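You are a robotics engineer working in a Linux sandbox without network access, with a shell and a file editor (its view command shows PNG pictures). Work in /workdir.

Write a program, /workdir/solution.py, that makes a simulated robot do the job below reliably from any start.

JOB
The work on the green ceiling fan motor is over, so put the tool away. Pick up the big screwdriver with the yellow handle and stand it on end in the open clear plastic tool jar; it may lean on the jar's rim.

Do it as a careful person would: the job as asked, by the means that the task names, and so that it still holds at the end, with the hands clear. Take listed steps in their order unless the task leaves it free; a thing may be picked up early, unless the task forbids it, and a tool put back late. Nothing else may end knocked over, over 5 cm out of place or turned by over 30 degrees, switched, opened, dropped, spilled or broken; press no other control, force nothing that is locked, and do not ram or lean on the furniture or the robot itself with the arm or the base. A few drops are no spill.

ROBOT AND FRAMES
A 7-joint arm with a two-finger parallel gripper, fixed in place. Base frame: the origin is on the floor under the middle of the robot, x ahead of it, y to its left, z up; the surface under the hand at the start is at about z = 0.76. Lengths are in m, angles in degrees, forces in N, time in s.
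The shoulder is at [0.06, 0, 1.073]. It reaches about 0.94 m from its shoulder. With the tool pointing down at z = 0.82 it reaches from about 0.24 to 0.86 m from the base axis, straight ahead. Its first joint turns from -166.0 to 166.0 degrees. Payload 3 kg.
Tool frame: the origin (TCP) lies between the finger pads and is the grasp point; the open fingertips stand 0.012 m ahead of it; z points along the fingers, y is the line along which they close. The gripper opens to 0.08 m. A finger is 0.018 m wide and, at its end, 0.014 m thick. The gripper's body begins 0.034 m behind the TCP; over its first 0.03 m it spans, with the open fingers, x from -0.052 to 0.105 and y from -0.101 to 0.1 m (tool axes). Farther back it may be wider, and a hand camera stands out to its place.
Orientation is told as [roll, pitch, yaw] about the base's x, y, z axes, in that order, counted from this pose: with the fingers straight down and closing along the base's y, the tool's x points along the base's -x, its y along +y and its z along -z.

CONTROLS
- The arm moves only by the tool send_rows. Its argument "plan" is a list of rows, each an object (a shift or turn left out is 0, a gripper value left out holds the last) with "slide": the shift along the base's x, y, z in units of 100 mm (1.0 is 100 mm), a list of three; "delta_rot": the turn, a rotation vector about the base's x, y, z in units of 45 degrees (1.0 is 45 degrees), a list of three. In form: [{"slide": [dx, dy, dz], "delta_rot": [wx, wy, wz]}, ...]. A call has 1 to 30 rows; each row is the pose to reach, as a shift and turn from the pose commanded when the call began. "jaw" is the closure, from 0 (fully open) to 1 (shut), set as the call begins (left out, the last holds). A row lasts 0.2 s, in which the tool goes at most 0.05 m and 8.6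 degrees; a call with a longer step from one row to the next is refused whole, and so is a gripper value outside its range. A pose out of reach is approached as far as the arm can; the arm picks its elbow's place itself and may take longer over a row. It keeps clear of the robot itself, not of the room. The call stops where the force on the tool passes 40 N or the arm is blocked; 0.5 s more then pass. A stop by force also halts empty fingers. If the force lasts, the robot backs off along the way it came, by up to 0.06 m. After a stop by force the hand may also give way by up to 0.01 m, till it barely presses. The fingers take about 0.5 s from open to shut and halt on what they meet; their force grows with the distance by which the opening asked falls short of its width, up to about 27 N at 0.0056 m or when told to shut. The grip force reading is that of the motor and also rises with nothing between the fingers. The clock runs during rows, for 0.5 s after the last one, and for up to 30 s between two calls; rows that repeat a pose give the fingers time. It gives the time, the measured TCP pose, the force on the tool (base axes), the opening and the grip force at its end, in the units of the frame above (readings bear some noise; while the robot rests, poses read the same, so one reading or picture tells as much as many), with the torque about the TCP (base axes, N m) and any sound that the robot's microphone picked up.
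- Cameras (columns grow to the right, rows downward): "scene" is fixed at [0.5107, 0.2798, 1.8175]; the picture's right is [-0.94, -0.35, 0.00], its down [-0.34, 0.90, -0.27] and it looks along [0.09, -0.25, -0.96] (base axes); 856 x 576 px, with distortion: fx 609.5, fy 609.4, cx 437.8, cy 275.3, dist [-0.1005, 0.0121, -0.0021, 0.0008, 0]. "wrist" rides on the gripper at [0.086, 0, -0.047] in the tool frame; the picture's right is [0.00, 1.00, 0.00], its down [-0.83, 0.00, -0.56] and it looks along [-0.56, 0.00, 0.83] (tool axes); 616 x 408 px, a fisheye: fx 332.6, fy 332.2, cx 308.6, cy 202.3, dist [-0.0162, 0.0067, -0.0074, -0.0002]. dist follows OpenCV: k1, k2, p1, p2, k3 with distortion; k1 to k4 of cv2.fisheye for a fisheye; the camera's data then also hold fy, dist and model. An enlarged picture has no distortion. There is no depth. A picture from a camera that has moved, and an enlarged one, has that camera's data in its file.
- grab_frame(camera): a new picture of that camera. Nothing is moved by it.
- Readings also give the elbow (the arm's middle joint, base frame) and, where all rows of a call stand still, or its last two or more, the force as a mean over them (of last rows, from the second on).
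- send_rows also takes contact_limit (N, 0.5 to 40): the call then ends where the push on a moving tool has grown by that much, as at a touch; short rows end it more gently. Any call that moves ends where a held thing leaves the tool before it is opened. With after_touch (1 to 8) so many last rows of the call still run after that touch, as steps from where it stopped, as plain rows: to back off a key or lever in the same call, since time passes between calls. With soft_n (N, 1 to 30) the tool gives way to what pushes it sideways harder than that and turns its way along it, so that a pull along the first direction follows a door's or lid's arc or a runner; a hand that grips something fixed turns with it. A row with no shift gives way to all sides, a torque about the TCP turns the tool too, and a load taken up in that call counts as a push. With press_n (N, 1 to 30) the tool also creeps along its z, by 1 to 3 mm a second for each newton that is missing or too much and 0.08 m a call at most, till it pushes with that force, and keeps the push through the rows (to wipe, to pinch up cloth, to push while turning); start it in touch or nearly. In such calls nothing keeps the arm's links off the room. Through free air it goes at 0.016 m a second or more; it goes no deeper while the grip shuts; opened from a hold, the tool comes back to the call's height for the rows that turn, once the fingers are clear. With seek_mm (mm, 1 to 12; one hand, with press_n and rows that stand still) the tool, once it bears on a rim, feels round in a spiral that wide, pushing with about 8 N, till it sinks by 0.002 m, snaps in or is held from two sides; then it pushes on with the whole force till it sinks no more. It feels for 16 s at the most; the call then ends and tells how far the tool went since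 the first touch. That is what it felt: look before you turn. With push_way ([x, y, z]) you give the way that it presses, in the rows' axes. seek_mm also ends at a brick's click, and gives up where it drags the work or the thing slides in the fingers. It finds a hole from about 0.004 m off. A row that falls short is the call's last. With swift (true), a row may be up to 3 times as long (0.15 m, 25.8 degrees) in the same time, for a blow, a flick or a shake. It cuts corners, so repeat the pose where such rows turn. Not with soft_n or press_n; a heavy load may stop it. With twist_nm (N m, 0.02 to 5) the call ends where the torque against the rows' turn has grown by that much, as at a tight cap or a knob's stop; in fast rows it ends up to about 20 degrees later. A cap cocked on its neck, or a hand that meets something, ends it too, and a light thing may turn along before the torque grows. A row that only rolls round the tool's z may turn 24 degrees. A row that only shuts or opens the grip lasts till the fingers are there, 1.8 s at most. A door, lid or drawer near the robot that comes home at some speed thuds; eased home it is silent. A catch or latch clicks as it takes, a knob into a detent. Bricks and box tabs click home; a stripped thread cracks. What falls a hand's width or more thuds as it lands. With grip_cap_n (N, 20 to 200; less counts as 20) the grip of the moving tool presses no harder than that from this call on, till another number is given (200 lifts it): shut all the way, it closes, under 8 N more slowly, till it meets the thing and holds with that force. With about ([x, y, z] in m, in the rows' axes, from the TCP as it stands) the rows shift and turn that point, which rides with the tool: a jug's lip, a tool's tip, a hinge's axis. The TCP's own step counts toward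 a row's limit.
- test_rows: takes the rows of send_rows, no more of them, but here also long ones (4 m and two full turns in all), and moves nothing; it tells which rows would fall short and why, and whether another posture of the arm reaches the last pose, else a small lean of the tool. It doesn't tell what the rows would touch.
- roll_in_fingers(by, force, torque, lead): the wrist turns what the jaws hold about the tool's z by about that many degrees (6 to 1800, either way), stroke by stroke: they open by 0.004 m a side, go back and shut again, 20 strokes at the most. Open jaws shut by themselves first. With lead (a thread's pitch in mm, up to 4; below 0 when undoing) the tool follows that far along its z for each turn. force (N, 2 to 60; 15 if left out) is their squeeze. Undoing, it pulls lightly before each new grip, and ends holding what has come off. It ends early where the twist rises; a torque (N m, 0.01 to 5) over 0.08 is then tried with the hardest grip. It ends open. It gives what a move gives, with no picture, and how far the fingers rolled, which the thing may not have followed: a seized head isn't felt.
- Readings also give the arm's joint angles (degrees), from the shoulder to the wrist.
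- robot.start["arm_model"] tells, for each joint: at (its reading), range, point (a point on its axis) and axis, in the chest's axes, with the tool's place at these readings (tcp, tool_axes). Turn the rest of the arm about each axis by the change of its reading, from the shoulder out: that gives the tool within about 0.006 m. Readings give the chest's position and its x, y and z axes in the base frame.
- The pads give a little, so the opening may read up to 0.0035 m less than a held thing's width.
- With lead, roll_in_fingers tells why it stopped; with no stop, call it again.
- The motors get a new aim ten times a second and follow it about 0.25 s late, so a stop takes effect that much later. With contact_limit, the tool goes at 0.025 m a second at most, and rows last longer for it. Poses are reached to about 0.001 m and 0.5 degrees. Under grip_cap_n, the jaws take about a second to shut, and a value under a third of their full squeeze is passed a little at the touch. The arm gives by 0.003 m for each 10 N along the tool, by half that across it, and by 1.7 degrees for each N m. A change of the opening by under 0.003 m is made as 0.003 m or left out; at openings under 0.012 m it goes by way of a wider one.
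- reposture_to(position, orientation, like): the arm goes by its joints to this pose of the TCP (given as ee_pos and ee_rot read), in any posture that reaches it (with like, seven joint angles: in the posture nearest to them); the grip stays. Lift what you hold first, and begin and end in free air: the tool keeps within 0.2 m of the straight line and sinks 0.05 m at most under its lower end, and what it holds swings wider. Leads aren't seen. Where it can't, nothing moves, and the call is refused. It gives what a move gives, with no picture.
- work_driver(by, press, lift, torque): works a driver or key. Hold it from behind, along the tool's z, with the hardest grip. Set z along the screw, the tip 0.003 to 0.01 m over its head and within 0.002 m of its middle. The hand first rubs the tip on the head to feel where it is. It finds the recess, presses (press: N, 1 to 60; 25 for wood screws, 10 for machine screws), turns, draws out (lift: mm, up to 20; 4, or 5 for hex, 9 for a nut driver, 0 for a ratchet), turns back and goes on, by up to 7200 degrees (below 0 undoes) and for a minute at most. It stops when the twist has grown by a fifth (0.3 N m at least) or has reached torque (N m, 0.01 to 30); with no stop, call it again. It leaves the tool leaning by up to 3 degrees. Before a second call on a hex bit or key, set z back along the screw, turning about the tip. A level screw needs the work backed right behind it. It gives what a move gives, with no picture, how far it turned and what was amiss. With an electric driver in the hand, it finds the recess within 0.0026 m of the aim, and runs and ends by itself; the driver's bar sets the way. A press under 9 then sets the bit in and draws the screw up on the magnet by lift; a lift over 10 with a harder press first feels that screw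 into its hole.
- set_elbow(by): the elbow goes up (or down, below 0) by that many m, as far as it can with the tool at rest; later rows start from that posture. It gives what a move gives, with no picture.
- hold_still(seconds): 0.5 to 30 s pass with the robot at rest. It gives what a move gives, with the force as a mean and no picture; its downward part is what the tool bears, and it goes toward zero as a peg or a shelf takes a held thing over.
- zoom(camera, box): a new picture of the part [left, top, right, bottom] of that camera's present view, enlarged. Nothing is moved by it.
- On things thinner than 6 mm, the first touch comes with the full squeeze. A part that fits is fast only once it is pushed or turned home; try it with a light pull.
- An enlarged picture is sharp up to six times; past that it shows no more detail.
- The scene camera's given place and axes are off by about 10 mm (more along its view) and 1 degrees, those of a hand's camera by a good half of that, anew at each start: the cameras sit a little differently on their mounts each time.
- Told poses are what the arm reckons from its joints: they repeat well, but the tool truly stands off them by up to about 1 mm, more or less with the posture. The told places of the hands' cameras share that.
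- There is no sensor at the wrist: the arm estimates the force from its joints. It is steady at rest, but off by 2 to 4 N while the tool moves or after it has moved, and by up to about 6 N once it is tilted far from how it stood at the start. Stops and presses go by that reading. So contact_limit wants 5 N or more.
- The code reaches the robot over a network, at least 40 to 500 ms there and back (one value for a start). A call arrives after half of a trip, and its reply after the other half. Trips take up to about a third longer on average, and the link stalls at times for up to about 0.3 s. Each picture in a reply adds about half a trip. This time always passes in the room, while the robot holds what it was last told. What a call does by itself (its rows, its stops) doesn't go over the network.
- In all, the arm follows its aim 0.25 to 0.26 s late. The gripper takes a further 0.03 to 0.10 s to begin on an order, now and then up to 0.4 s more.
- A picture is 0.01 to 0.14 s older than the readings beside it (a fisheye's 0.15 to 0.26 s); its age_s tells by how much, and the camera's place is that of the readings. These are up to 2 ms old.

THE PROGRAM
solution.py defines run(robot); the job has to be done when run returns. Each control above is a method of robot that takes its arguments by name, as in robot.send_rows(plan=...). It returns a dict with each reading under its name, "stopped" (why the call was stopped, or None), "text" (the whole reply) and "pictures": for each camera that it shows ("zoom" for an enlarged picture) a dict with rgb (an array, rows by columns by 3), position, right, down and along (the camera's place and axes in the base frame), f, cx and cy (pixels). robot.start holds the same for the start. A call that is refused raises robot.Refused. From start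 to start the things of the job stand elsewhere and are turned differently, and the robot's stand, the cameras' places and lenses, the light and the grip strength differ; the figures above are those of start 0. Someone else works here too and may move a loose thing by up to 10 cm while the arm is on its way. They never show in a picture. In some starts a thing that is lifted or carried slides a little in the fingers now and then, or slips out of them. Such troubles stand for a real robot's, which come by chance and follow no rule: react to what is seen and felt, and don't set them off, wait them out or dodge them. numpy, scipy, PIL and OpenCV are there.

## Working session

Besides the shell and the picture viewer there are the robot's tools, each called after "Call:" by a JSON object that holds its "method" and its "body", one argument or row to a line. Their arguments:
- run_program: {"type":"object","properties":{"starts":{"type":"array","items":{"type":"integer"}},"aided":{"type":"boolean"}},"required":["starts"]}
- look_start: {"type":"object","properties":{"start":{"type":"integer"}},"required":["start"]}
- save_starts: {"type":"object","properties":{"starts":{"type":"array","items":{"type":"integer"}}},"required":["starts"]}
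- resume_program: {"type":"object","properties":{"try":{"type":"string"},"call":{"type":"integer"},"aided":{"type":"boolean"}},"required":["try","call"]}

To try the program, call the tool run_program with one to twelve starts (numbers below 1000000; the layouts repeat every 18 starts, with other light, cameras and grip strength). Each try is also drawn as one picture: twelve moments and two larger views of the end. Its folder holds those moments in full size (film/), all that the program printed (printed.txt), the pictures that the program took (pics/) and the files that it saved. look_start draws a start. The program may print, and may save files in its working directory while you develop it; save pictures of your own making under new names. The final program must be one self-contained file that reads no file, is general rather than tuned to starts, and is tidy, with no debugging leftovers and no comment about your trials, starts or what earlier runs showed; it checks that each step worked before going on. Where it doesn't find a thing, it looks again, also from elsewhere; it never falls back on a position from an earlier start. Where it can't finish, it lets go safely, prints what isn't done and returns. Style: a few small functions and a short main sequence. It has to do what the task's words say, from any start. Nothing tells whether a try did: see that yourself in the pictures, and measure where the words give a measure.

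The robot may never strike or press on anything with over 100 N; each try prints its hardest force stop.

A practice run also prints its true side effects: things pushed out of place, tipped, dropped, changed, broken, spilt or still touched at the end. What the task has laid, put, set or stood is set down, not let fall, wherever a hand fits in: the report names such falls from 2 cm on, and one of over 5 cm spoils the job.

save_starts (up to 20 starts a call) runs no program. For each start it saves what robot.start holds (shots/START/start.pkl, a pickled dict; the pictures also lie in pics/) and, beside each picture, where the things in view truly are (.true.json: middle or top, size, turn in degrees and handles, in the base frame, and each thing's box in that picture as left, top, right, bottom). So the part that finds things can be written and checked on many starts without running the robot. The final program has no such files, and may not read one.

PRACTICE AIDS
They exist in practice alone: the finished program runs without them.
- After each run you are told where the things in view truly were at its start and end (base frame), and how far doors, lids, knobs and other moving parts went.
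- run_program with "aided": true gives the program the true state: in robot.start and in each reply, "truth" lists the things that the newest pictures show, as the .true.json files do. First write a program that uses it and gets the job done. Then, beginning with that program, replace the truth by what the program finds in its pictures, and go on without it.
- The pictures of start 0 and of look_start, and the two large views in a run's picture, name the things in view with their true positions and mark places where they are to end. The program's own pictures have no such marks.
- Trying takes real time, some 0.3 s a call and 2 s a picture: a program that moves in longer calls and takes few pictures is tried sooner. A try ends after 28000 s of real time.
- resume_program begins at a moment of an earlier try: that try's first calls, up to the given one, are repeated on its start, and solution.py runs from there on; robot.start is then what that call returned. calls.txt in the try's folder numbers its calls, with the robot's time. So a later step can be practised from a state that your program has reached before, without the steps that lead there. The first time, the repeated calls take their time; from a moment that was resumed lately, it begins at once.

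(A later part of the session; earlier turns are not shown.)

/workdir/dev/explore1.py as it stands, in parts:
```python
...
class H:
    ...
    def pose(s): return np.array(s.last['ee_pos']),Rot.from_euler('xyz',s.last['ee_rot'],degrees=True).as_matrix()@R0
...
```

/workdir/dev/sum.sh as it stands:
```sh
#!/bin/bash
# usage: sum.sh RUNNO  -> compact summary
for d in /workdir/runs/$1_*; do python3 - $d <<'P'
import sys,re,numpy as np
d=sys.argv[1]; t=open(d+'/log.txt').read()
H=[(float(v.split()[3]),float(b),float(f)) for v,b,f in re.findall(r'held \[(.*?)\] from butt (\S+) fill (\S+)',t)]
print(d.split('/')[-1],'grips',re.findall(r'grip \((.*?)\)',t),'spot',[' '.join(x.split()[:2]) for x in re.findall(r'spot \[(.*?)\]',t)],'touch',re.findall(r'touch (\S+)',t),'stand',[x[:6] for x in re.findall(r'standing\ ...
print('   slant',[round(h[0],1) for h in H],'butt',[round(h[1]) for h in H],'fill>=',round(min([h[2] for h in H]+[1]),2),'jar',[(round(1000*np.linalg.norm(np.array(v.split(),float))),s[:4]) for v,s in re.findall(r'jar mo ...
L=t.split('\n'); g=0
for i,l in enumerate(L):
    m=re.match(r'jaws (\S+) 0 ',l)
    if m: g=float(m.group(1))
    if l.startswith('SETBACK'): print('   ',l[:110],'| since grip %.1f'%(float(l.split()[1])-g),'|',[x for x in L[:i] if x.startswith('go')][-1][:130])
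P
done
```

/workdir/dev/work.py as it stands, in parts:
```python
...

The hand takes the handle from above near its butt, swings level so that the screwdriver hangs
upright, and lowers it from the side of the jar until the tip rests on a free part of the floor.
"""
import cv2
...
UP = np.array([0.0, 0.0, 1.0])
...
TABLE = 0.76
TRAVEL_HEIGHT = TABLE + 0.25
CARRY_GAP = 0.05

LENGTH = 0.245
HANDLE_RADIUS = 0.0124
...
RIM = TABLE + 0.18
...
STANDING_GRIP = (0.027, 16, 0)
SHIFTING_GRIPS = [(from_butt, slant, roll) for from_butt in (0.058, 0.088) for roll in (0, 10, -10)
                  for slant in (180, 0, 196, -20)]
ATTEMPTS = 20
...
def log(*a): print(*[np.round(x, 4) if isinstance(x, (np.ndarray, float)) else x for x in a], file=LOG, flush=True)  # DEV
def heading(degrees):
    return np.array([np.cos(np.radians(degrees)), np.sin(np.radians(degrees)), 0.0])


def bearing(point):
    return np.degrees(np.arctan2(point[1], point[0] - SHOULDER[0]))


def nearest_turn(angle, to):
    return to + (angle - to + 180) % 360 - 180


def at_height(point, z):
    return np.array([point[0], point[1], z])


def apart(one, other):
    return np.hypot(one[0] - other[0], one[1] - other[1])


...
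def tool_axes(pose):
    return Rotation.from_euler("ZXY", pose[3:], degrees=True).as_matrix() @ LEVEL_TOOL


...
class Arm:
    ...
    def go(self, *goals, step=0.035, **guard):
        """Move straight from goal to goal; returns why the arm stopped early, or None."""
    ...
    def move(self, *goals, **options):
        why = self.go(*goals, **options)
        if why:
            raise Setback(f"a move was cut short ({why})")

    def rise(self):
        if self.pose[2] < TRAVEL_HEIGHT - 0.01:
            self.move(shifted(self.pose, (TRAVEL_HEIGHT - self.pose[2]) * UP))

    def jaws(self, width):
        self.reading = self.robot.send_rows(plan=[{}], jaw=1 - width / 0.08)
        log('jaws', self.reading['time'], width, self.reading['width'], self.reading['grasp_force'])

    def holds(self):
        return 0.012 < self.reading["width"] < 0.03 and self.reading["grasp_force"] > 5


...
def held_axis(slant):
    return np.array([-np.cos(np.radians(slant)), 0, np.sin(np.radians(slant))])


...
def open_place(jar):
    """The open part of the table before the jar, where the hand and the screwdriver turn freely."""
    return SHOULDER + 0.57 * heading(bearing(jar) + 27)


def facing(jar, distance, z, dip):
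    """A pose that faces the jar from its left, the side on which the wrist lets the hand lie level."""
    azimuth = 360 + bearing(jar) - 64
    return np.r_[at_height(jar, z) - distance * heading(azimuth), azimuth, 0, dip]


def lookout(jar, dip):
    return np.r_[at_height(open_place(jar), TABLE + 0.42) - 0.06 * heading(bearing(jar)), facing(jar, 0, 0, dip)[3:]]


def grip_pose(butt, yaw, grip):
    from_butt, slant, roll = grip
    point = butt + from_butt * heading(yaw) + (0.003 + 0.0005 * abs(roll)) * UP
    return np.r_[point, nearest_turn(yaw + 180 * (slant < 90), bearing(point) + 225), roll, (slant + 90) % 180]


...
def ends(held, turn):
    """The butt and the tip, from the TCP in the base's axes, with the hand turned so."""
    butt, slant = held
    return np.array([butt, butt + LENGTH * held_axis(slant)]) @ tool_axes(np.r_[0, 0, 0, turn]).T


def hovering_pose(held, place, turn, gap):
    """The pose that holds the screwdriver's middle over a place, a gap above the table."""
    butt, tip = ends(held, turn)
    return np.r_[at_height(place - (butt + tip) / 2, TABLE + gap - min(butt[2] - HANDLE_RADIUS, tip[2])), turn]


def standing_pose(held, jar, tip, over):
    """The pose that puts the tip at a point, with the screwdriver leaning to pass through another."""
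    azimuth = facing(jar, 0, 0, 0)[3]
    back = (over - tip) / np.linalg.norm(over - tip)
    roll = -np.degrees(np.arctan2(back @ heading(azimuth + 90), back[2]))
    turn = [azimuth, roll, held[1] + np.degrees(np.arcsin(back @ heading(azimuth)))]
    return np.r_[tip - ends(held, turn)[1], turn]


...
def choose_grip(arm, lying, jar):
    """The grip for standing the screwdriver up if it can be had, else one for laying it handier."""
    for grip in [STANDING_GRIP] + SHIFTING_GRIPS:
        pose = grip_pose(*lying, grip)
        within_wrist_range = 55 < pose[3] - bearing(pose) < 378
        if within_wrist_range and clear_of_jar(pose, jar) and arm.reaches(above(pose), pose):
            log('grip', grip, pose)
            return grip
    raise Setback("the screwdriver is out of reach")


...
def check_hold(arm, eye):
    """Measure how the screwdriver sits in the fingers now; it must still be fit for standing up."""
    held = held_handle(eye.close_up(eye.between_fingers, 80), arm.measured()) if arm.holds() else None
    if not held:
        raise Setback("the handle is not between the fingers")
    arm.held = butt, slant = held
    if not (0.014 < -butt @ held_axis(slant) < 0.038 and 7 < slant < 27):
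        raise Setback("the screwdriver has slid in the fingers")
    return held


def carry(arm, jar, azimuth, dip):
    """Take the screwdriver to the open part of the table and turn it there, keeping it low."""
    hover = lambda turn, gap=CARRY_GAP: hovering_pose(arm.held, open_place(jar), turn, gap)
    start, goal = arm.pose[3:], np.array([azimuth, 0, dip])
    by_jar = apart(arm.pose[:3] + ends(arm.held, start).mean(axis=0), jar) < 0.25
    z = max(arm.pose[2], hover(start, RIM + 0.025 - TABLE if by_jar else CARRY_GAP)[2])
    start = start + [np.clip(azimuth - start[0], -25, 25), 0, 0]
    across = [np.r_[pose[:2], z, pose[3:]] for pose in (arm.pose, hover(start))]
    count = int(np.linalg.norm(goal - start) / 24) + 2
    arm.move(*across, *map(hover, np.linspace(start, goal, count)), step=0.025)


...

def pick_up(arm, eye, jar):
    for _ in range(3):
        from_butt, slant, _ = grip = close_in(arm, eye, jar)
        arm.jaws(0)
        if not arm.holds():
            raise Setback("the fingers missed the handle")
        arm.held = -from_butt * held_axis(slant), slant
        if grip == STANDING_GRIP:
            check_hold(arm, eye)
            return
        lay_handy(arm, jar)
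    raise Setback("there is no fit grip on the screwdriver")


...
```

```bash
cd /workdir && sed -n 336,356p dev/work.py && dev/sum.sh 018 | cut -c1-260 && ls runs/018_start128 runs/018_start128/film
```

```text
    evidence, turn = handle_evidence(pic["rgb"]), tool_axes(pose)
    rings = np.array([[along, *(r * heading(a)[:2])] for along, r in PROFILE.T for a in range(0, 360, 10)])

    def cover(v):
        points = v[:3] / 1000 + rings @ [held_axis(v[3]), [0, 1, 0], held_axis(v[3] + 90)]
        hull = cv2.convexHull(np.int32(16 * project(pic, pose[:3] + points @ turn.T).clip(-2000, 2000)))
        return cv2.fillConvexPoly(np.zeros_like(evidence), hull, 1, shift=4)

    def fit(slant):
        guess = np.r_[-1000 * STANDING_GRIP[0] * held_axis(slant) + [0, 0, 3], slant]
        return minimize(lambda v: -np.vdot(cover(v), evidence), guess, method="Nelder-Mead",
                        options={"initial_simplex": guess + 3 * np.eye(5, 4), "xatol": 0.05, "fatol": 5})

    best = min(map(fit, (10, 17, 24, 38)), key=lambda f: f.fun)
    log('held', best.x, 'from butt', -best.x[:3] @ held_axis(best.x[3]), 'fill', -best.fun / max(cover(best.x).sum(), 1))
    fits = -best.fun > 0.75 * cover(best.x).sum() and abs(best.x[1]) < 8
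    return (best.x[:3] / 1000, best.x[3]) if fits else None


# Finding the jar

018_start111 grips ['0.027, 16, 0'] spot ['0.02 0.032'] touch ['0.002'] stand ['0.003', '0.0139']
   slant [16.0, 16.1, 16.0, 16.1, 15.9, 16.0] butt [26, 26, 26, 27, 27, 27] fill>= 0.97 jar [(1, '0.48'), (102, '0.19')]
018_start120 grips ['0.058, 180, 0', '0.027, 16, 0'] spot ['0.0185 0.033'] touch ['-0.0001'] stand ['0.0021', '0.013']
   slant [16.0, 16.2, 16.2, 16.1, 16.1, 16.1] butt [26, 27, 27, 27, 27, 26] fill>= 0.96 jar [(1, '0.45'), (104, '0.20')]
018_start121 grips ['0.027, 16, 0'] spot ['0.0185 0.033'] touch ['-0.0007'] stand ['0.0028', '0.0137']
   slant [16.1, 15.9, 15.9, 15.8, 15.8, 15.8] butt [26, 28, 27, 27, 27, 27] fill>= 0.96 jar [(2, '0.50'), (100, '0.24')]
018_start122 grips ['0.027, 16, 0', '0.027, 16, 0', '0.027, 16, 0'] spot ['0.0175 0.0335', '0.0165 0.034', '0.0175 0.0335'] touch ['0.0003'] stand ['0.0021', '0.0021', '0.0021', '0.013']
   slant [16.0, 15.9, 16.1, 16.0, 15.9, 16.0, 16.0, 16.0] butt [26, 26, 26, 27, 24, 25, 24, 24] fill>= 0.96 jar [(0, '0.51'), (111, '0.18')]
    SETBACK 34.6 a move was cut short (stopped in row 10: the held thing left the tool; the commanded pose is now  | since grip 2.9 | go 34.6 [  0.594    0.2173   0.8267 300.7636   0.     106.    ] [ 0.0145  0.0134  0.0005  0.309   0.0962 -0.1   ] w 0.0 F [-0.
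    SETBACK 69.7 a move was cut short (stopped in row 4: the held thing left the tool; the commanded pose is now t | since grip 1.7 | go 69.7 [  0.5943   0.2173   0.8272 300.7578   0.     106.    ] [ 0.067   0.0478  0.0004  1.3875  0.1923 -0.0999] w 0.0 F [1.8
018_start123 grips ['0.027, 16, 0'] spot ['0.0185 0.033'] touch ['0.0012'] stand ['0.003', '0.0135']
   slant [15.7, 15.8, 15.8, 15.7, 15.7, 15.8] butt [26, 25, 25, 25, 25, 25] fill>= 0.96 jar [(0, '0.44'), (106, '0.20')]
018_start124 grips ['0.027, 16, 0', '0.027, 16, 0'] spot ['0.021 0.0315', '0.02 0.032'] touch ['0.0023'] stand ['0.0028', '0.003', '0.0137']
   slant [15.7, 15.6, 19.0, 18.8, 18.8, 18.8, 18.8] butt [26, 26, 24, 24, 24, 24, 24] fill>= 0.96 jar [(3, '0.69'), (3, '0.27')]
    SETBACK 32.4 a move was cut short (stopped in row 5: the held thing left the tool; the commanded pose is now t | since grip 2.0 | go 32.4 [  0.6068   0.1842   0.8271 297.2899   0.     106.    ] [ 0.024   0.1281 -0.0001 57.2831  0.0963 -0.3   ] w 0.0 F [-1.
018_start125 grips ['0.027, 16, 0'] spot ['0.0185 0.033'] touch ['0.0009'] stand ['0.003', '0.0135']
   slant [15.9, 16.0, 15.8, 15.9, 15.9, 16.0] butt [26, 26, 26, 26, 27, 26] fill>= 0.97 jar [(2, '0.55'), (99, '0.22')]
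018_start126 grips ['0.027, 16, 0'] spot ['0.0185 0.033'] touch ['-0.0001'] stand ['0.002', '0.013']
   slant [15.8, 15.8, 15.7, 15.8, 15.7, 15.8] butt [26, 26, 25, 25, 25, 25] fill>= 0.96 jar [(1, '0.50'), (103, '0.27')]
018_start127 grips ['0.027, 16, 0', '0.088, 180, 0', '0.027, 16, 0', '0.027, 16, 0', '0.027, 16, 0', '0.027, 16, 0', '0.027, 16, 0', '0.027, 16, 0', '0.027, 16, 0', '0.027, 16, 0', '0.027, 16, 0', '0.027, 16, 0', '0.027, 16, 0', '0.027, 16, 0'] spot ['0.021 0.
   slant [16.1, 15.9, 16.0, 15.9, 15.7, 15.7, 15.9, 15.9, 15.8, 15.8, 15.9, 16.0, 16.1, 18.2, 18.4, 18.1, 18.3, 18.4] butt [25, 26, 26, 27, 26, 26, 25, 26, 26, 26, 25, 26, 25, 22, 22, 22, 23, 23] fill>= 0.93 jar [(1, '0.63'), (96, '0.26')]
    SETBACK 38.6 a move was cut short (stopped in row 18: the held thing left the tool; the commanded pose is now  | since grip 9.0 | go 38.6 [  0.5425   0.3068   1.0296 300.9959   0.      16.0861] [ 0.0072 -0.0117 -0.0041  0.0041  0.      8.1139] w 0.0 F [-0.
    SETBACK 102.7 a move was cut short (stopped in row 7: the held thing left the tool; the commanded pose is now  | since grip 2.2 | go 102.7 [  0.5935   0.2196   0.8274 300.9894   0.     106.    ] [ -0.0196  -0.0072  -0.0004 -12.8062  -0.2882   0.1002] w 0.0
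    SETBACK 132.9 a move was cut short (stopped in row 5: the held thing left the tool; the commanded pose is now  | since grip 1.6 | go 132.9 [  0.5936   0.2194   0.8279 300.9894   0.     106.    ] [ -0.0167  -0.0095  -0.0004 -17.8798  -0.3847  -0.0996] w 0.0
    SETBACK 164.5 a move was cut short (stopped in row 8: the held thing left the tool; the commanded pose is now  | since grip 2.4 | go 164.5 [  0.5931   0.2202   0.8278 300.9894   0.     106.    ] [-0.0003 -0.0004  0.0006  0.1832  0.0962 -0.1   ] w 0.0 F [0.
    SETBACK 198.2 a move was cut short (stopped in row 9: the held thing left the tool; the commanded pose is now  | since grip 4.8 | go 198.2 [  0.5417   0.3059   1.0292 300.9141   0.      15.7046] [ 0.043  -0.0717 -0.1038 -0.2871  0.0963 58.5954] w 0.0 F [0.
    SETBACK 231.3 a move was cut short (stopped in row 15: the held thing left the tool; the commanded pose is now | since grip 6.0 | go 231.3 [  0.5413   0.3068   1.0292 300.9894   0.      15.7104] [ 0.0229 -0.0369 -0.0218 -0.015   0.0669 26.2896] w 0.0 F [-1
    SETBACK 258.6 a move was cut short (stopped in row 5: the held thing left the tool; the commanded pose is now  | since grip 1.7 | go 258.6 [  0.5944   0.219    0.8275 300.9894   0.     106.    ] [-0.0216  0.0195 -0.0001  0.0106  0.      0.3   ] w 0.0 F [-0
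    SETBACK 289.4 a move was cut short (stopped in row 5: the held thing left the tool; the commanded pose is now  | since grip 1.7 | go 289.4 [  0.5938   0.2192   0.8278 300.9894   0.     106.    ] [-0.0232  0.0132  0.001  -0.9798 -0.3847 -0.0996] w 0.0 F [0.
    SETBACK 319.6 a move was cut short (stopped in row 4: the held thing left the tool; the commanded pose is now  | since grip 1.6 | go 319.6 [  0.5935   0.2196   0.8273 300.9894   0.     106.    ] [-0.0665  0.0102  0.0001 -4.4894  0.      0.1   ] w 0.0 F [0.
    SETBACK 350.2 a move was cut short (stopped in row 5: the held thing left the tool; the commanded pose is now  | since grip 1.7 | go 350.2 [  0.5936   0.2197   0.8277 300.9894   0.     106.    ] [-0.0509  0.0083 -0.0003 -1.9062 -0.2882  0.1002] w 0.0 F [-1
    SETBACK 383.7 a move was cut short (stopped in row 8: the held thing left the tool; the commanded pose is now  | since grip 4.9 | go 383.7 [  0.5414   0.3067   1.03   300.9894   0.      15.95  ] [ 0.0469 -0.0776 -0.1211  0.0106  0.     64.25  ] w 0.0 F [0.
    SETBACK 415.7 a move was cut short (stopped in row 9: the held thing left the tool; the commanded pose is now  | since grip 4.7 | go 415.7 [  0.5414   0.3062   1.0292 300.9894   0.      15.9857] [ 0.045  -0.0746 -0.1123 -0.1894  0.     61.4143] w 0.0 F [-0
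018_start128 grips ['0.027, 16, 0', '0.027, 16, 0', '0.027, 16, 0', '0.027, 16, 0', '0.027, 16, 0', '0.027, 16, 0', '0.027, 16, 0', '0.027, 16, 0'] spot ['0.0195 0.0325', '0.0185 0.033', '0.0185 0.033', '0.0185 0.033', '0.0195 0.0325', '0.0195 0.0325', '0.0185
   slant [15.6, 14.9, 15.0, 13.8, 15.3, 27.2, 15.6, 15.7, 15.2, 26.6, 30.0] butt [27, 26, 27, 26, 26, 24, 26, 26, 25, 23, 22] fill>= 0.91 jar [(1, '0.73')]
    SETBACK 46.1 a move was cut short (stopped in row 11: the held thing left the tool; the commanded pose is now  | since grip 4.1 | go 46.1 [  0.4358   0.2965   0.8261 203.12     0.     106.    ] [  0.0276   0.1107  -0.0006 -74.3755   0.1922   0.1001] w 0.0 
    SETBACK 98.7 a move was cut short (stopped in row 5: the held thing left the tool; the commanded pose is now t | since grip 2.5 | go 98.7 [  0.5019   0.239    0.8279 257.6526   0.     106.    ] [  -0.093     0.118     0.0003 -107.8804    0.0961    0.1   ] 
    SETBACK 149.4 a move was cut short (stopped in row 7: the held thing left the tool; the commanded pose is now  | since grip 3.1 | go 149.4 [  0.5029   0.2392   0.8275 258.2794   0.     106.    ] [ -0.0754   0.1187   0.0002 -93.7071   0.0961   0.1   ] w 0.0
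    SETBACK 199.3 a move was cut short (stopped in row 18: the held thing left the tool; the commanded pose is now | since grip 5.1 | go 199.3 [  0.508    0.2379   0.8271 261.4543   0.     106.    ] [ -0.053    0.0295  -0.0008 -37.3815   0.0962  -0.2   ] w 0.0
    SETBACK 250.8 the screwdriver has slid in the fingers | since grip 10.8 | go 250.8 [  0.5203   0.3376   1.0293 304.7462   0.      15.3119] [ 0.0003  0.0004 -0.     -0.0316 -0.1069  0.1877] w 0.0224 F [0.8
    SETBACK 308.2 a move was cut short (stopped in row 20: the held thing left the tool; the commanded pose is now | since grip 8.2 | go 308.2 [  0.5209   0.3386   1.0288 304.7462   0.      15.5515] [-0.0002  0.0004  0.0004  0.1354  0.1345  0.0479] w 0.0 F [0.
    SETBACK 347.9 a move was cut short (stopped in row 12: the held thing left the tool; the commanded pose is now | since grip 3.9 | go 347.9 [  0.5782   0.2539   0.8272 304.7462   0.     106.    ] [ -0.1138   0.0035   0.0002 -72.491   -0.1923   0.0001] w 0.0
    SETBACK 402.8 the screwdriver has slid in the fingers | since grip 14.4 | go 402.8 [  0.72     0.2724   1.1866 304.7462  -0.      26.584 ] [ 0.0004 -0.0003 -0.0003  0.0749 -0.0892 -0.0842] w 0.0224 F [1.5
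    SETBACK 407.7 a move was cut short (stopped in row 12: the held thing left the tool; the commanded pose is now | since grip 19.3 | go 407.7 [  0.5522   0.2935   0.9967 304.7462   0.      63.9535] [ -0.0358   0.0516   0.1493   0.0745  -0.0886 -37.6537] w 0.
    SETBACK 426.4 the screwdriver is out of reach | since grip 38.0 | go 426.4 [  0.4633   0.3239   1.18   304.7462   0.      85.    ] [-0.0004  0.0001 -0.0005  0.0451 -0.0996 -0.    ] w 0.0798 F [-1.
    SETBACK 445.8 the screwdriver is out of reach | since grip 57.4 | go 445.8 [  0.4633   0.3239   1.18   304.7462   0.      85.    ] [-0.0003 -0.0003  0.0003  0.0455 -0.0996  0.2   ] w 0.0798 F [0.3
    SETBACK 465.8 the screwdriver is out of reach | since grip 77.4 | go 465.8 [  0.4633   0.3239   1.18   304.7462   0.      85.    ] [-0.0006  0.0001 -0.0005 -0.0284  0.1992 -0.1   ] w 0.0798 F [0.8
    SETBACK 484.9 the screwdriver is out of reach | since grip 96.5 | go 484.9 [  0.4633   0.3239   1.18   304.7462   0.      85.    ] [-0.0005 -0.0002  0.      0.0456 -0.0997  0.3   ] w 0.0798 F [0.7
    SETBACK 504.3 the screwdriver is out of reach | since grip 115.9 | go 504.3 [  0.4633   0.3239   1.18   304.7462   0.      85.    ] [-0.0006  0.0001  0.0004  0.0538  0.      0.1   ] w 0.0798 F [-0.
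    SETBACK 523.9 the screwdriver is out of reach | since grip 135.5 | go 523.9 [  0.4633   0.3239   1.18   304.7462   0.      85.    ] [-0.0002  0.0007 -0.0004  0.1538  0.      0.    ] w 0.0798 F [-0.
    SETBACK 543.5 the screwdriver is out of reach | since grip 155.1 | go 543.5 [  0.4633   0.3239   1.18   304.7462   0.      85.    ] [-0.0003  0.0003 -0.0003  0.0451 -0.0996 -0.    ] w 0.0798 F [0.7
    SETBACK 563.2 the screwdriver is out of reach | since grip 174.8 | go 563.2 [  0.4633   0.3239   1.18   304.7462   0.      85.    ] [-0.0007  0.0006  0.0003  0.0451 -0.0996 -0.    ] w 0.0798 F [0.9
    SETBACK 583.0 the screwdriver is out of reach | since grip 194.6 | go 583.0 [  0.4633   0.3239   1.18   304.7462   0.      85.    ] [-0.0007  0.0008  0.      0.2713  0.1992 -0.    ] w 0.0798 F [1.0
    SETBACK 602.8 the screwdriver is out of reach | since grip 214.4 | go 602.8 [  0.4634   0.3238   1.18   304.7348   0.      85.    ] [-0.0007  0.0012  0.0004  0.0827  0.1992 -0.    ] w 0.0798 F [-0.
    SETBACK 622.3 the screwdriver is out of reach | since grip 233.9 | go 622.3 [  0.4633   0.3239   1.18   304.7462   0.      85.    ] [-0.001   0.0011 -0.0002  0.1538  0.      0.1   ] w 0.0798 F [1.1
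018_start129 grips ['0.027, 16, 0'] spot ['0.0185 0.033'] touch ['-0.0023'] stand ['0.0028', '0.0131']
   slant [16.1, 16.1, 16.1, 16.0, 16.1, 16.2] butt [25, 25, 25, 25, 25, 24] fill>= 0.96 jar [(3, '0.47'), (95, '0.23')]
018_start130 grips ['0.027, 16, 0', '0.027, 16, 0', '0.027, 16, 0'] spot ['0.0185 0.033', '0.0175 0.0335', '0.0175 0.0335'] touch ['0.0015'] stand ['0.003', '0.0028', '0.003', '0.0135']
   slant [15.9, 15.7, 15.9, 15.8, 15.6, 15.5, 15.5, 15.6] butt [26, 26, 26, 27, 27, 25, 25, 25] fill>= 0.94 jar [(1, '0.62'), (4, '0.23')]
    SETBACK 31.7 a move was cut short (stopped in row 4: the held thing left the tool; the commanded pose is now t | since grip 1.5 | go 31.7 [  0.5936   0.2196   0.8275 301.0091   0.     106.    ] [ 0.0177  0.1405  0.0001 92.9183 -0.0962 -0.1   ] w 0.0 F [-0.
    SETBACK 69.1 a move was cut short (stopped in row 12: the held thing left the tool; the commanded pose is now  | since grip 3.1 | go 69.1 [  0.5935   0.2197   0.8272 301.0025   0.     106.    ] [ 0.0451  0.0698  0.0006 51.3975  0.      0.    ] w 0.0 F [-1.
runs/018_start128:
calls.txt
film
film.png
log.txt
pics
printed.txt
solution.py

runs/018_start128/film:
00_0s.png
01_46s.png
02_88s.png
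03_144s.png
04_223s.png
05_313s.png
06_447s.png
07_486s.png
08_525s.png
09_565s.png
10_604s.png
11_632s.png
```

```bash
cd /workdir && grep -n "SETBACK" runs/018_start128/log.txt | cut -c1-120; awk '/SETBACK 4[0-2]/{f=1} f' runs/018_start128/log.txt | head -70 | cut -c1-220
```

```text
30:SETBACK 46.1 a move was cut short (stopped in row 11: the held thing left the tool; the commanded pose is now the mea
63:SETBACK 98.7 a move was cut short (stopped in row 5: the held thing left the tool; the commanded pose is now the meas
94:SETBACK 149.4 a move was cut short (stopped in row 7: the held thing left the tool; the commanded pose is now the mea
123:SETBACK 199.3 a move was cut short (stopped in row 18: the held thing left the tool; the commanded pose is now the m
154:SETBACK 250.8 the screwdriver has slid in the fingers
187:SETBACK 308.2 a move was cut short (stopped in row 20: the held thing left the tool; the commanded pose is now the m
214:SETBACK 347.9 a move was cut short (stopped in row 12: the held thing left the tool; the commanded pose is now the m
249:SETBACK 402.8 the screwdriver has slid in the fingers
251:SETBACK 407.7 a move was cut short (stopped in row 12: the held thing left the tool; the commanded pose is now the m
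265:SETBACK 426.4 the screwdriver is out of reach
279:SETBACK 445.8 the screwdriver is out of reach
293:SETBACK 465.8 the screwdriver is out of reach
307:SETBACK 484.9 the screwdriver is out of reach
321:SETBACK 504.3 the screwdriver is out of reach
335:SETBACK 523.9 the screwdriver is out of reach
349:SETBACK 543.5 the screwdriver is out of reach
363:SETBACK 563.2 the screwdriver is out of reach
377:SETBACK 583.0 the screwdriver is out of reach
391:SETBACK 602.8 the screwdriver is out of reach
405:SETBACK 622.3 the screwdriver is out of reach
SETBACK 402.8 the screwdriver has slid in the fingers
go 407.7 [  0.5522   0.2935   0.9967 304.7462   0.      63.9535] [ -0.0358   0.0516   0.1493   0.0745  -0.0886 -37.6537] w 0.0 F [0.9, 3.6, -1.4] q [-59.1, -71.8, 82.3, 106.9, 9.1, 71.0, -102.1] stopped in row 12: the he
SETBACK 407.7 a move was cut short (stopped in row 12: the held thing left the tool; the commanded pose is now the measured one)
jaws 409.2 0.08 0.0798 0.1
go 411.6 [  0.4633   0.3239   1.18   304.7462   0.      60.    ] [-0.0002 -0.0002 -0.0002 -0.0462  0.1732 -0.0002] w 0.0798 F [-1.2, 1.7, -0.5] q [-48.7, -52.2, 72.0, 110.8, 20.5, 80.2, -108.3] None
mouth [0.802 0.098 0.94 ] 0.70116305
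go 415.3 [  0.6915   0.2647   1.12   303.5238   0.      40.    ] [-0.0003 -0.0005 -0.0003 -0.0533 -0.1932  0.0996] w 0.0798 F [0.8, 0.3, -0.3] q [-89.8, -62.3, 93.6, 90.3, 15.8, 64.0, -109.3] None
mouth [0.812 0.118 0.94 ] 0.6940924
standing? 0.0021969
go 418.1 [  0.7605   0.1918   1.04   304.9178   0.      40.    ] [-0.0001 -0.0009  0.0003 -0.1651  0.1291  0.1998] w 0.0798 F [1.0, 2.4, -3.2] q [-102.1, -65.4, 101.8, 91.0, 18.6, 50.6, -111.3] None
go 421.1 [  0.7862   0.1549   1.04   304.9178   0.      40.    ] [-0.0003 -0.0001 -0.0003 -0.1651  0.1291  0.1998] w 0.0798 F [0.8, 2.5, 0.9] q [-107.7, -65.1, 103.4, 88.8, 18.7, 48.3, -113.4] None
mouth [0.814 0.116 0.94 ] 0.5547694
spot [0.0195 0.0325 0.    ]
go 426.4 [  0.4633   0.3239   1.18   304.7462   0.      85.    ] [-0.0004  0.0001 -0.0005  0.0451 -0.0996 -0.    ] w 0.0798 F [-1.8, 1.3, 0.1] q [-47.9, -37.7, 69.3, 109.8, 30.3, 84.7, -110.5] None
lying? 1.0225 0.71097326 [ 0.6821  0.1346 98.3663 -0.4655]
lying? 1.5228 0 [  0.6679   0.2307 278.377   -0.7186]
SETBACK 426.4 the screwdriver is out of reach
jaws 428.9 0.08 0.0798 0.0
go 431.0 [  0.4633   0.3239   1.18   304.7462   0.      60.    ] [-0.0002  0.0002  0.0002  0.0538  0.      0.3   ] w 0.0798 F [0.8, 1.3, -1.4] q [-48.4, -51.0, 72.2, 110.7, 19.6, 80.2, -107.7] None
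mouth [0.802 0.098 0.94 ] 0.6989721
go 434.7 [  0.6915   0.2647   1.12   303.5238   0.      40.    ] [-0.0006  0.0001 -0.0005 -0.0471  0.0641 -0.1   ] w 0.0798 F [-1.1, 2.7, -2.5] q [-89.7, -60.8, 94.7, 90.7, 13.7, 63.3, -107.8] None
mouth [0.812 0.119 0.94 ] 0.689219
standing? 0.002
go 437.4 [  0.7604   0.1927   1.04   304.9922   0.      40.    ] [-0.0003 -0.0007  0.0001 -0.0388  0.1283 -0.1002] w 0.0798 F [0.2, 2.9, -0.1] q [-102.1, -64.7, 102.4, 91.2, 17.4, 50.1, -110.7] None
go 440.4 [  0.7862   0.1559   1.04   304.9922   0.      40.    ] [-0.0005  0.0004 -0.0001 -0.039   0.1286 -0.0002] w 0.0798 F [0.4, 3.4, -0.7] q [-107.6, -64.5, 103.9, 89.0, 17.5, 47.8, -112.8] None
mouth [0.814 0.116 0.94 ] 0.552853
spot [0.0195 0.0325 0.    ]
go 445.8 [  0.4633   0.3239   1.18   304.7462   0.      85.    ] [-0.0003 -0.0003  0.0003  0.0455 -0.0996  0.2   ] w 0.0798 F [0.3, 1.0, 0.1] q [-47.3, -36.8, 69.1, 109.9, 29.5, 84.3, -110.0] None
lying? 1.0353 0.6963134 [ 0.6821  0.1346 98.3655 -0.4661]
lying? 1.5212 0 [  0.668    0.2304 278.3164  -0.6995]
SETBACK 445.8 the screwdriver is out of reach
jaws 448.6 0.08 0.0798 0.0
go 450.6 [  0.4633   0.3239   1.18   304.7462   0.      60.    ] [-0.0004  0.0001  0.0004  0.0538  0.      0.3   ] w 0.0798 F [-1.8, 1.6, 0.2] q [-47.9, -50.1, 72.3, 110.8, 18.7, 79.8, -107.0] None
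mouth [0.802 0.098 0.94 ] 0.6976038
go 454.4 [  0.6915   0.2647   1.12   303.5238   0.      40.    ] [-0.0003  0.0002  0.      0.0762  0.     -0.1   ] w 0.0798 F [0.2, 2.3, -0.8] q [-89.7, -60.5, 94.9, 90.6, 13.4, 63.3, -107.8] None
mouth [0.812 0.118 0.94 ] 0.6961913
standing? 0.002
go 457.4 [  0.7605   0.1918   1.04   304.9178   0.      40.    ] [-0.0005 -0.0003 -0.0001  0.1056 -0.0643 -0.    ] w 0.0798 F [-0.6, 2.1, -0.2] q [-102.3, -63.8, 103.1, 91.3, 16.0, 49.9, -110.1] None
go 460.5 [  0.7862   0.1549   1.04   304.9178   0.      40.    ] [-0.0005  0.0008  0.      0.0056 -0.0643 -0.    ] w 0.0798 F [1.0, 0.4, -1.2] q [-107.7, -64.5, 103.9, 89.0, 17.5, 48.0, -113.0] None
mouth [0.814 0.116 0.94 ] 0.55154103
spot [0.0195 0.0325 0.    ]
go 465.8 [  0.4633   0.3239   1.18   304.7462   0.      85.    ] [-0.0006  0.0001 -0.0005 -0.0284  0.1992 -0.1   ] w 0.0798 F [0.8, -1.4, 0.0] q [-46.3, -36.1, 68.9, 110.3, 28.6, 83.4, -109.2] None
lying? 0.9989 0.70292425 [ 0.682   0.1346 98.2962 -0.4617]
lying? 1.512 0 [  0.6679   0.2308 278.4382  -0.7455]
SETBACK 465.8 the screwdriver is out of reach
jaws 468.4 0.08 0.0798 0.0
go 470.4 [  0.4633   0.3239   1.18   304.7462   0.      60.    ] [-0.0002  0.0003 -0.0002 -0.1962 -0.0866 -0.    ] w 0.0798 F [0.0, 0.6, -0.8] q [-47.6, -49.1, 72.7, 110.7, 17.4, 79.6, -105.9] None
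mouth [0.802 0.098 0.94 ] 0.6998911
go 473.9 [  0.6915   0.2647   1.12   303.5238   0.      40.    ] [-0.0007 -0.0002 -0.0005 -0.2003 -0.0644  0.1   ] w 0.0798 F [0.7, 1.8, -2.0] q [-89.9, -59.2, 95.9, 90.6, 11.8, 63.3, -106.7] None
mouth [0.812 0.118 0.94 ] 0.6951259
standing? 0.002
go 476.6 [  0.7605   0.1918   1.04   304.9178   0.      40.    ] [ 0.0001  0.0001 -0.0001 -0.1651  0.1291  0.1998] w 0.0798 F [-0.2, 0.9, -0.2] q [-102.5, -63.6, 103.3, 91.1, 15.8, 50.0, -109.7] None
go 479.6 [  0.7862   0.1549   1.04   304.9178   0.      40.    ] [-0.0005  0.      0.0002 -0.0651  0.1291  0.1998] w 0.0798 F [-0.4, 3.3, -1.0] q [-108.0, -63.3, 104.8, 89.1, 15.9, 47.7, -112.0] None
mouth [0.814 0.116 0.94 ] 0.54959047
spot [0.0195 0.0325 0.    ]
go 484.9 [  0.4633   0.3239   1.18   304.7462   0.      85.    ] [-0.0005 -0.0002  0.      0.0456 -0.0997  0.3   ] w 0.0798 F [0.7, -1.3, 1.5] q [-45.9, -34.8, 68.9, 110.2, 27.8, 83.3, -108.7] None
lying? 1.0152 0.7217901 [ 0.682   0.1345 98.2773 -0.4943]
lying? 1.5062 0 [  0.668    0.2305 278.3199  -0.7332]
SETBACK 484.9 the screwdriver is out of reach
jaws 487.7 0.08 0.0798 0.0
go 489.6 [  0.4633   0.3239   1.18   304.7462   0.      60.    ] [ 0.0001 -0.0002 -0.0001  0.0035  0.0868  0.2   ] w 0.0798 F [-0.9, 1.0, -1.6] q [-47.3, -48.4, 72.7, 111.0, 17.0, 79.2, -105.7] None
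mouth [0.802 0.098 0.94 ] 0.6996064
go 493.4 [  0.6915   0.2647   1.12   303.5238   0.      40.    ] [-0.0005 -0.0002  0.0002 -0.1713  0.1294  0.2998] w 0.0798 F [1.2, 2.4, -0.5] q [-90.1, -58.6, 96.3, 90.5, 11.2, 63.2, -106.3] None
mouth [0.812 0.118 0.94 ] 0.69778717
standing? 0.002
go 496.3 [  0.7605   0.1918   1.04   304.9178   0.      40.    ] [-0.0001 -0.0001 -0.0001 -0.247  -0.1936  0.1996] w 0.0798 F [-0.1, 1.8, 0.6] q [-103.0, -62.3, 104.4, 90.9, 13.6, 50.2, -108.6] None
go 499.2 [  0.7862   0.1549   1.04   304.9178   0.      40.    ] [-0.0004  0.0006  0.0004 -0.247  -0.1936  0.1996] w 0.0798 F [-0.2, 2.1, -2.2] q [-108.3, -63.1, 105.1, 88.7, 15.1, 48.2, -111.6] None
mouth [0.814 0.116 0.94 ] 0.5529804
spot [0.0185 0.033  0.    ]
go 504.3 [  0.4633   0.3239   1.18   304.7462   0.      85.    ] [-0.0006  0.0001  0.0004  0.0538  0.      0.1   ] w 0.0798 F [-0.9, 0.3, 0.5] q [-45.0, -33.9, 68.8, 110.3, 26.8, 82.8, -107.9] None
```

```bash
cd /workdir && python3 - <<'P'
import glob,re
tot={}
for d in sorted(glob.glob('runs/0*')):
    n=int(d.split('/')[1][:3])
    if n in (14,17): continue
    try: t=open(d+'/log.txt').read()
    except: continue
    seq=[];cur=None
    for l in t.split('\n'):
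        m=re.match(r'grip \((.*?)\)',l)
        if m: g=m.group(1).split(',')[0]
        if re.match(r'jaws (\S+) 0 ',l):
            cur=[g,'ok',float(l.split()[1]),None]; seq.append(cur)
        if cur and 'held thing left' in l and l.startswith('go') and cur[1]=='ok':
            cur[1]='SLIP'; cur[3]=round(float(l.split()[1])-cur[2],1)
    if any(s[1]=='SLIP' for s in seq) or len(seq)>1:
        print(d,[(s[0],s[3]) for s in seq])
    g='?'
P
```

```text
runs/011_start13 [('0.027', 11.2), ('0.027', None)]
runs/011_start2 [('0.027', 12.3), ('0.027', None)]
runs/011_start5 [('0.027', 1.9), ('0.027', 7.5), ('0.027', 1.9), ('0.027', 5.7), ('0.027', None)]
runs/011_start9 [('0.058', None), ('0.027', None)]
runs/012_start100 [('0.058', None), ('0.027', None)]
runs/012_start103 [('0.027', 2.6), ('0.027', None)]
runs/012_start105 [('0.027', 2.0), ('0.027', None)]
runs/013_start104 [('0.027', 2.5), ('0.027', 1.6), ('0.027', 2.3), ('0.027', 1.7), ('0.027', 5.5), ('0.027', 7.1), ('0.058', None), ('0.027', 2.0), ('0.027', 1.7), ('0.027', None)]
runs/013_start117 [('0.058', None), ('0.027', 11.6), ('0.027', None)]
runs/016_start7 [('0.058', None), ('0.027', None)]
runs/018_start120 [('0.058', None), ('0.027', None)]
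runs/018_start122 [('0.027', 2.9), ('0.027', 1.7), ('0.027', None)]
runs/018_start124 [('0.027', 2.0), ('0.027', None)]
runs/018_start127 [('0.027', 9.0), ('0.088', None), ('0.027', 2.2), ('0.027', 1.6), ('0.027', 2.4), ('0.027', 4.8), ('0.027', 6.0), ('0.027', 1.7), ('0.027', 1.7), ('0.027', 1.6), ('0.027', 1.7), ('0.027', 4.9), ('0.027', 4.7), ('0.027', None)]
runs/018_start128 [('0.027', 4.1), ('0.027', 2.5), ('0.027', 3.1), ('0.027', 5.1), ('0.027', None), ('0.027', 8.2), ('0.027', 3.9), ('0.027', 19.3)]
runs/018_start130 [('0.027', 1.5), ('0.027', 3.1), ('0.027', None)]
```

```bash
cd /workdir && cat runs/018_start127/printed.txt | cut -c1-200 | tail -30; ls shots | head -50; cat shots/0/pics/*scene*.true.json | head -c 3000
```

```text
Setback: a move was cut short (stopped in row 18: the held thing left the tool; the commanded pose is now the measured one)
Setback: a move was cut short (stopped in row 7: the held thing left the tool; the commanded pose is now the measured one)
Setback: a move was cut short (stopped in row 5: the held thing left the tool; the commanded pose is now the measured one)
Setback: a move was cut short (stopped in row 8: the held thing left the tool; the commanded pose is now the measured one)
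Setback: a move was cut short (stopped in row 9: the held thing left the tool; the commanded pose is now the measured one)
Setback: a move was cut short (stopped in row 15: the held thing left the tool; the commanded pose is now the measured one)
Setback: a move was cut short (stopped in row 5: the held thing left the tool; the commanded pose is now the measured one)
Setback: a move was cut short (stopped in row 5: the held thing left the tool; the commanded pose is now the measured one)
Setback: a move was cut short (stopped in row 4: the held thing left the tool; the commanded pose is now the measured one)
Setback: a move was cut short (stopped in row 5: the held thing left the tool; the commanded pose is now the measured one)
Setback: a move was cut short (stopped in row 8: the held thing left the tool; the commanded pose is now the measured one)
Setback: a move was cut short (stopped in row 9: the held thing left the tool; the commanded pose is now the measured one)
The screwdriver stands in the jar.
0
1
10
11
12
13
14
15
16
17
2
3
4
5
6
7
8
9
{"time_s": 0.0, "things": [{"name": "yellow screwdriver", "centre": [0.596, 0.272, 0.772], "size": [0.245, 0.025, 0.025], "yaw": -40.0, "tilt": 22, "foot_top_z": [0.755, 0.788], "box": [344, 369, 421, 503]}, {"name": "plastic jar", "centre": [0.815, -0.033, 0.85], "size": [0.119, 0.116, 0.18], "yaw": -90.0, "tilt": 0, "foot_top_z": [0.76, 0.94], "box": [280, 162, 363, 260]}]}
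```

```bash
cd /workdir && cp dev/work.py dev/work_v1.py && python3 - <<'P'
import re
s=open('dev/work.py').read()
def rep(a,b):
    global s
    assert s.count(a)==1,(s.count(a),a)
    s=s.replace(a,b)
rep('''The hand takes the handle from above near its butt, swings level so that the screwdriver hangs
upright, and lowers it from the side of the jar until the tip rests on a free part of the floor.
''','''The hand lays the screwdriver handy on the open table, takes it near the butt and raises it about
its tip. From the side of the jar it lowers it until the tip rests on a free part of the floor.
''')
rep('CARRY_GAP = 0.05','CARRY_GAP = 0.035')
rep('''SHIFTING_GRIPS = [(from_butt, slant, roll) for from_butt in (0.058, 0.088) for roll in (0, 10, -10)
                  for slant in (180, 0, 196, -20)]''','''SHIFTING_GRIPS = [(from_butt, slant, roll) for from_butt in (0.068, 0.088, 0.04, 0.13, 0.17)
                  for roll in (0, 10, -10) for slant in (0, 180, 196, -20)]''')
rep('return 0.012 < self.reading["width"] < 0.03','return 0.002 < self.reading["width"] < 0.03')
rep('''def facing(jar, distance, z, dip):
    """A pose that faces the jar from its left, the side on which the wrist lets the hand lie level."""
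    azimuth = 360 + bearing(jar) - 64
    return np.r_[at_height(jar, z) - distance * heading(azimuth), azimuth, 0, dip]


def lookout(jar, dip):
    return np.r_[at_height(open_place(jar), TABLE + 0.42) - 0.06 * heading(bearing(jar)), facing(jar, 0, 0, dip)[3:]]


def grip_pose(butt, yaw, grip):
    from_butt, slant, roll = grip
    point = butt + from_butt * heading(yaw) + (0.003 + 0.0005 * abs(roll)) * UP
    return np.r_[point, nearest_turn(yaw + 180 * (slant < 90), bearing(point) + 225), roll, (slant + 90) % 180]
''','''def approach(jar):
    """The azimuth that faces the jar from its left, the side on which the wrist lets the hand lie level."""
    return 360 + bearing(jar) - 64


def facing(jar, distance, z, dip):
    return np.r_[at_height(jar, z) - distance * heading(approach(jar)), approach(jar), 0, dip]


def lookout(jar, dip):
    return np.r_[at_height(open_place(jar), TABLE + 0.42) - 0.06 * heading(bearing(jar)), approach(jar), 0, dip]


def lies_handy(butt, yaw, jar):
    """Whether the screwdriver lies on the open place with its butt toward the jar's side."""
    askew = nearest_turn(yaw + 180 - approach(jar), 0)
    return apart(butt + LENGTH / 2 * heading(yaw), open_place(jar)) < 0.05 and abs(askew) < 20


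def grip_pose(butt, yaw, grip):
    from_butt, slant, roll = grip
    dip = (slant + 90) % 180
    point = butt + from_butt * heading(yaw) + (0.001 + 0.00013 * abs(dip - 90) + 0.0005 * abs(roll)) * UP
    return np.r_[point, nearest_turn(yaw + 180 * (slant < 90), bearing(point) + 225), roll, dip]
''')
rep('''    azimuth = facing(jar, 0, 0, 0)[3]
    back =''','''    azimuth = approach(jar)
    back =''')
rep('''    """The grip for standing the screwdriver up if it can be had, else one for laying it handier."""
    for grip in [STANDING_GRIP] + SHIFTING_GRIPS:''','''    """The grip for standing the screwdriver up if it lies handy, else one near its balance point."""
    for grip in [STANDING_GRIP] if lies_handy(*lying, jar) else SHIFTING_GRIPS:''')
rep('0.014 < -butt @ held_axis(slant) < 0.038 and 7 < slant < 27','0.011 < -butt @ held_axis(slant) < 0.038 and 7 < slant < 38')
a=s.index('def carry(arm'); b=s.index('def pick_up(')
s=s[:a]+'''def carry(arm, jar, azimuth):
    """Take the screwdriver to the open place and turn it there, keeping it low."""
    start, goal = arm.pose[3:], np.array([azimuth, 0, arm.pose[5]])
    butt, tip = ends(arm.held, goal)
    place = open_place(jar) - LENGTH / 2 * heading(approach(jar)) + (butt - tip) / 2
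    hover = lambda turn, gap=CARRY_GAP: hovering_pose(arm.held, place, turn, gap)
    by_jar = apart(arm.pose[:3] + ends(arm.held, start).mean(axis=0), jar) < 0.25
    z = max(arm.pose[2], hover(start, RIM + 0.025 - TABLE if by_jar else CARRY_GAP)[2])
    start = start + [np.clip(azimuth - start[0], -25, 25), 0, 0]
    across = [np.r_[pose[:2], z, pose[3:]] for pose in (arm.pose, hover(start))]
    count = int(np.linalg.norm(goal - start) / 24) + 2
    arm.move(*across, *map(hover, np.linspace(start, goal, count)), step=0.025)


def swing(arm, azimuth, dip):
    """Raise or lower the screwdriver about its tip, so that it never hangs by one end over a drop."""
    start, goal = arm.pose[3:], np.array([azimuth, 0, dip])
    pivot = arm.pose[:3] + ends(arm.held, start)[1]
    turns = np.linspace(start, goal, int(np.linalg.norm(goal - start) / 6) + 2)
    places = [pivot + np.subtract(*ends(arm.held, turn)) / 2 for turn in turns]
    arm.move(*(hovering_pose(arm.held, place, turn, 0.003) for place, turn in zip(places, turns)))


def set_down(arm):
    """Lower the screwdriver until it rests, and let go."""
    arm.go(np.r_[at_height(arm.pose, TABLE + HANDLE_RADIUS), arm.pose[3:]], contact_limit=6)
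    arm.jaws(0.05)


def lay_handy(arm, jar):
    slant = arm.held[1]
    azimuth = approach(jar) - 180 * (slant > 90)
    carry(arm, jar, azimuth)
    swing(arm, azimuth, min((slant + 90) % 180, 110))
    set_down(arm)
    arm.rise()
    arm.jaws(0.08)


'''+s[b:]
rep('''    azimuth = facing(jar, 0, 0, 0)[3]
    carry(arm, jar, azimuth, arm.pose[5])
    carry(arm, jar, azimuth, arm.held[1])
''','''    azimuth = approach(jar)
    swing(arm, azimuth, arm.held[1])
''')
open('dev/work.py','w').write(s)
P
cp dev/work.py solution.py; grep -n "facing(jar, 0, 0" solution.py; python3 -c "import ast;ast.parse(open('solution.py').read())"
```

```text
(no output)
```

```bash
cd /workdir && python3 - <<'P'
s=open('dev/work.py').read()
a='        arm.held = -from_butt * held_axis(slant), slant\n'
assert a in s
s=s.replace(a,'''        below = (TABLE + HANDLE_RADIUS - arm.pose[2]) * UP @ tool_axes(arm.pose)
        arm.held = below - from_butt * held_axis(slant), slant
''')
open('dev/work.py','w').write(s)
P
cp dev/work.py solution.py
```

```text
(no output)
```

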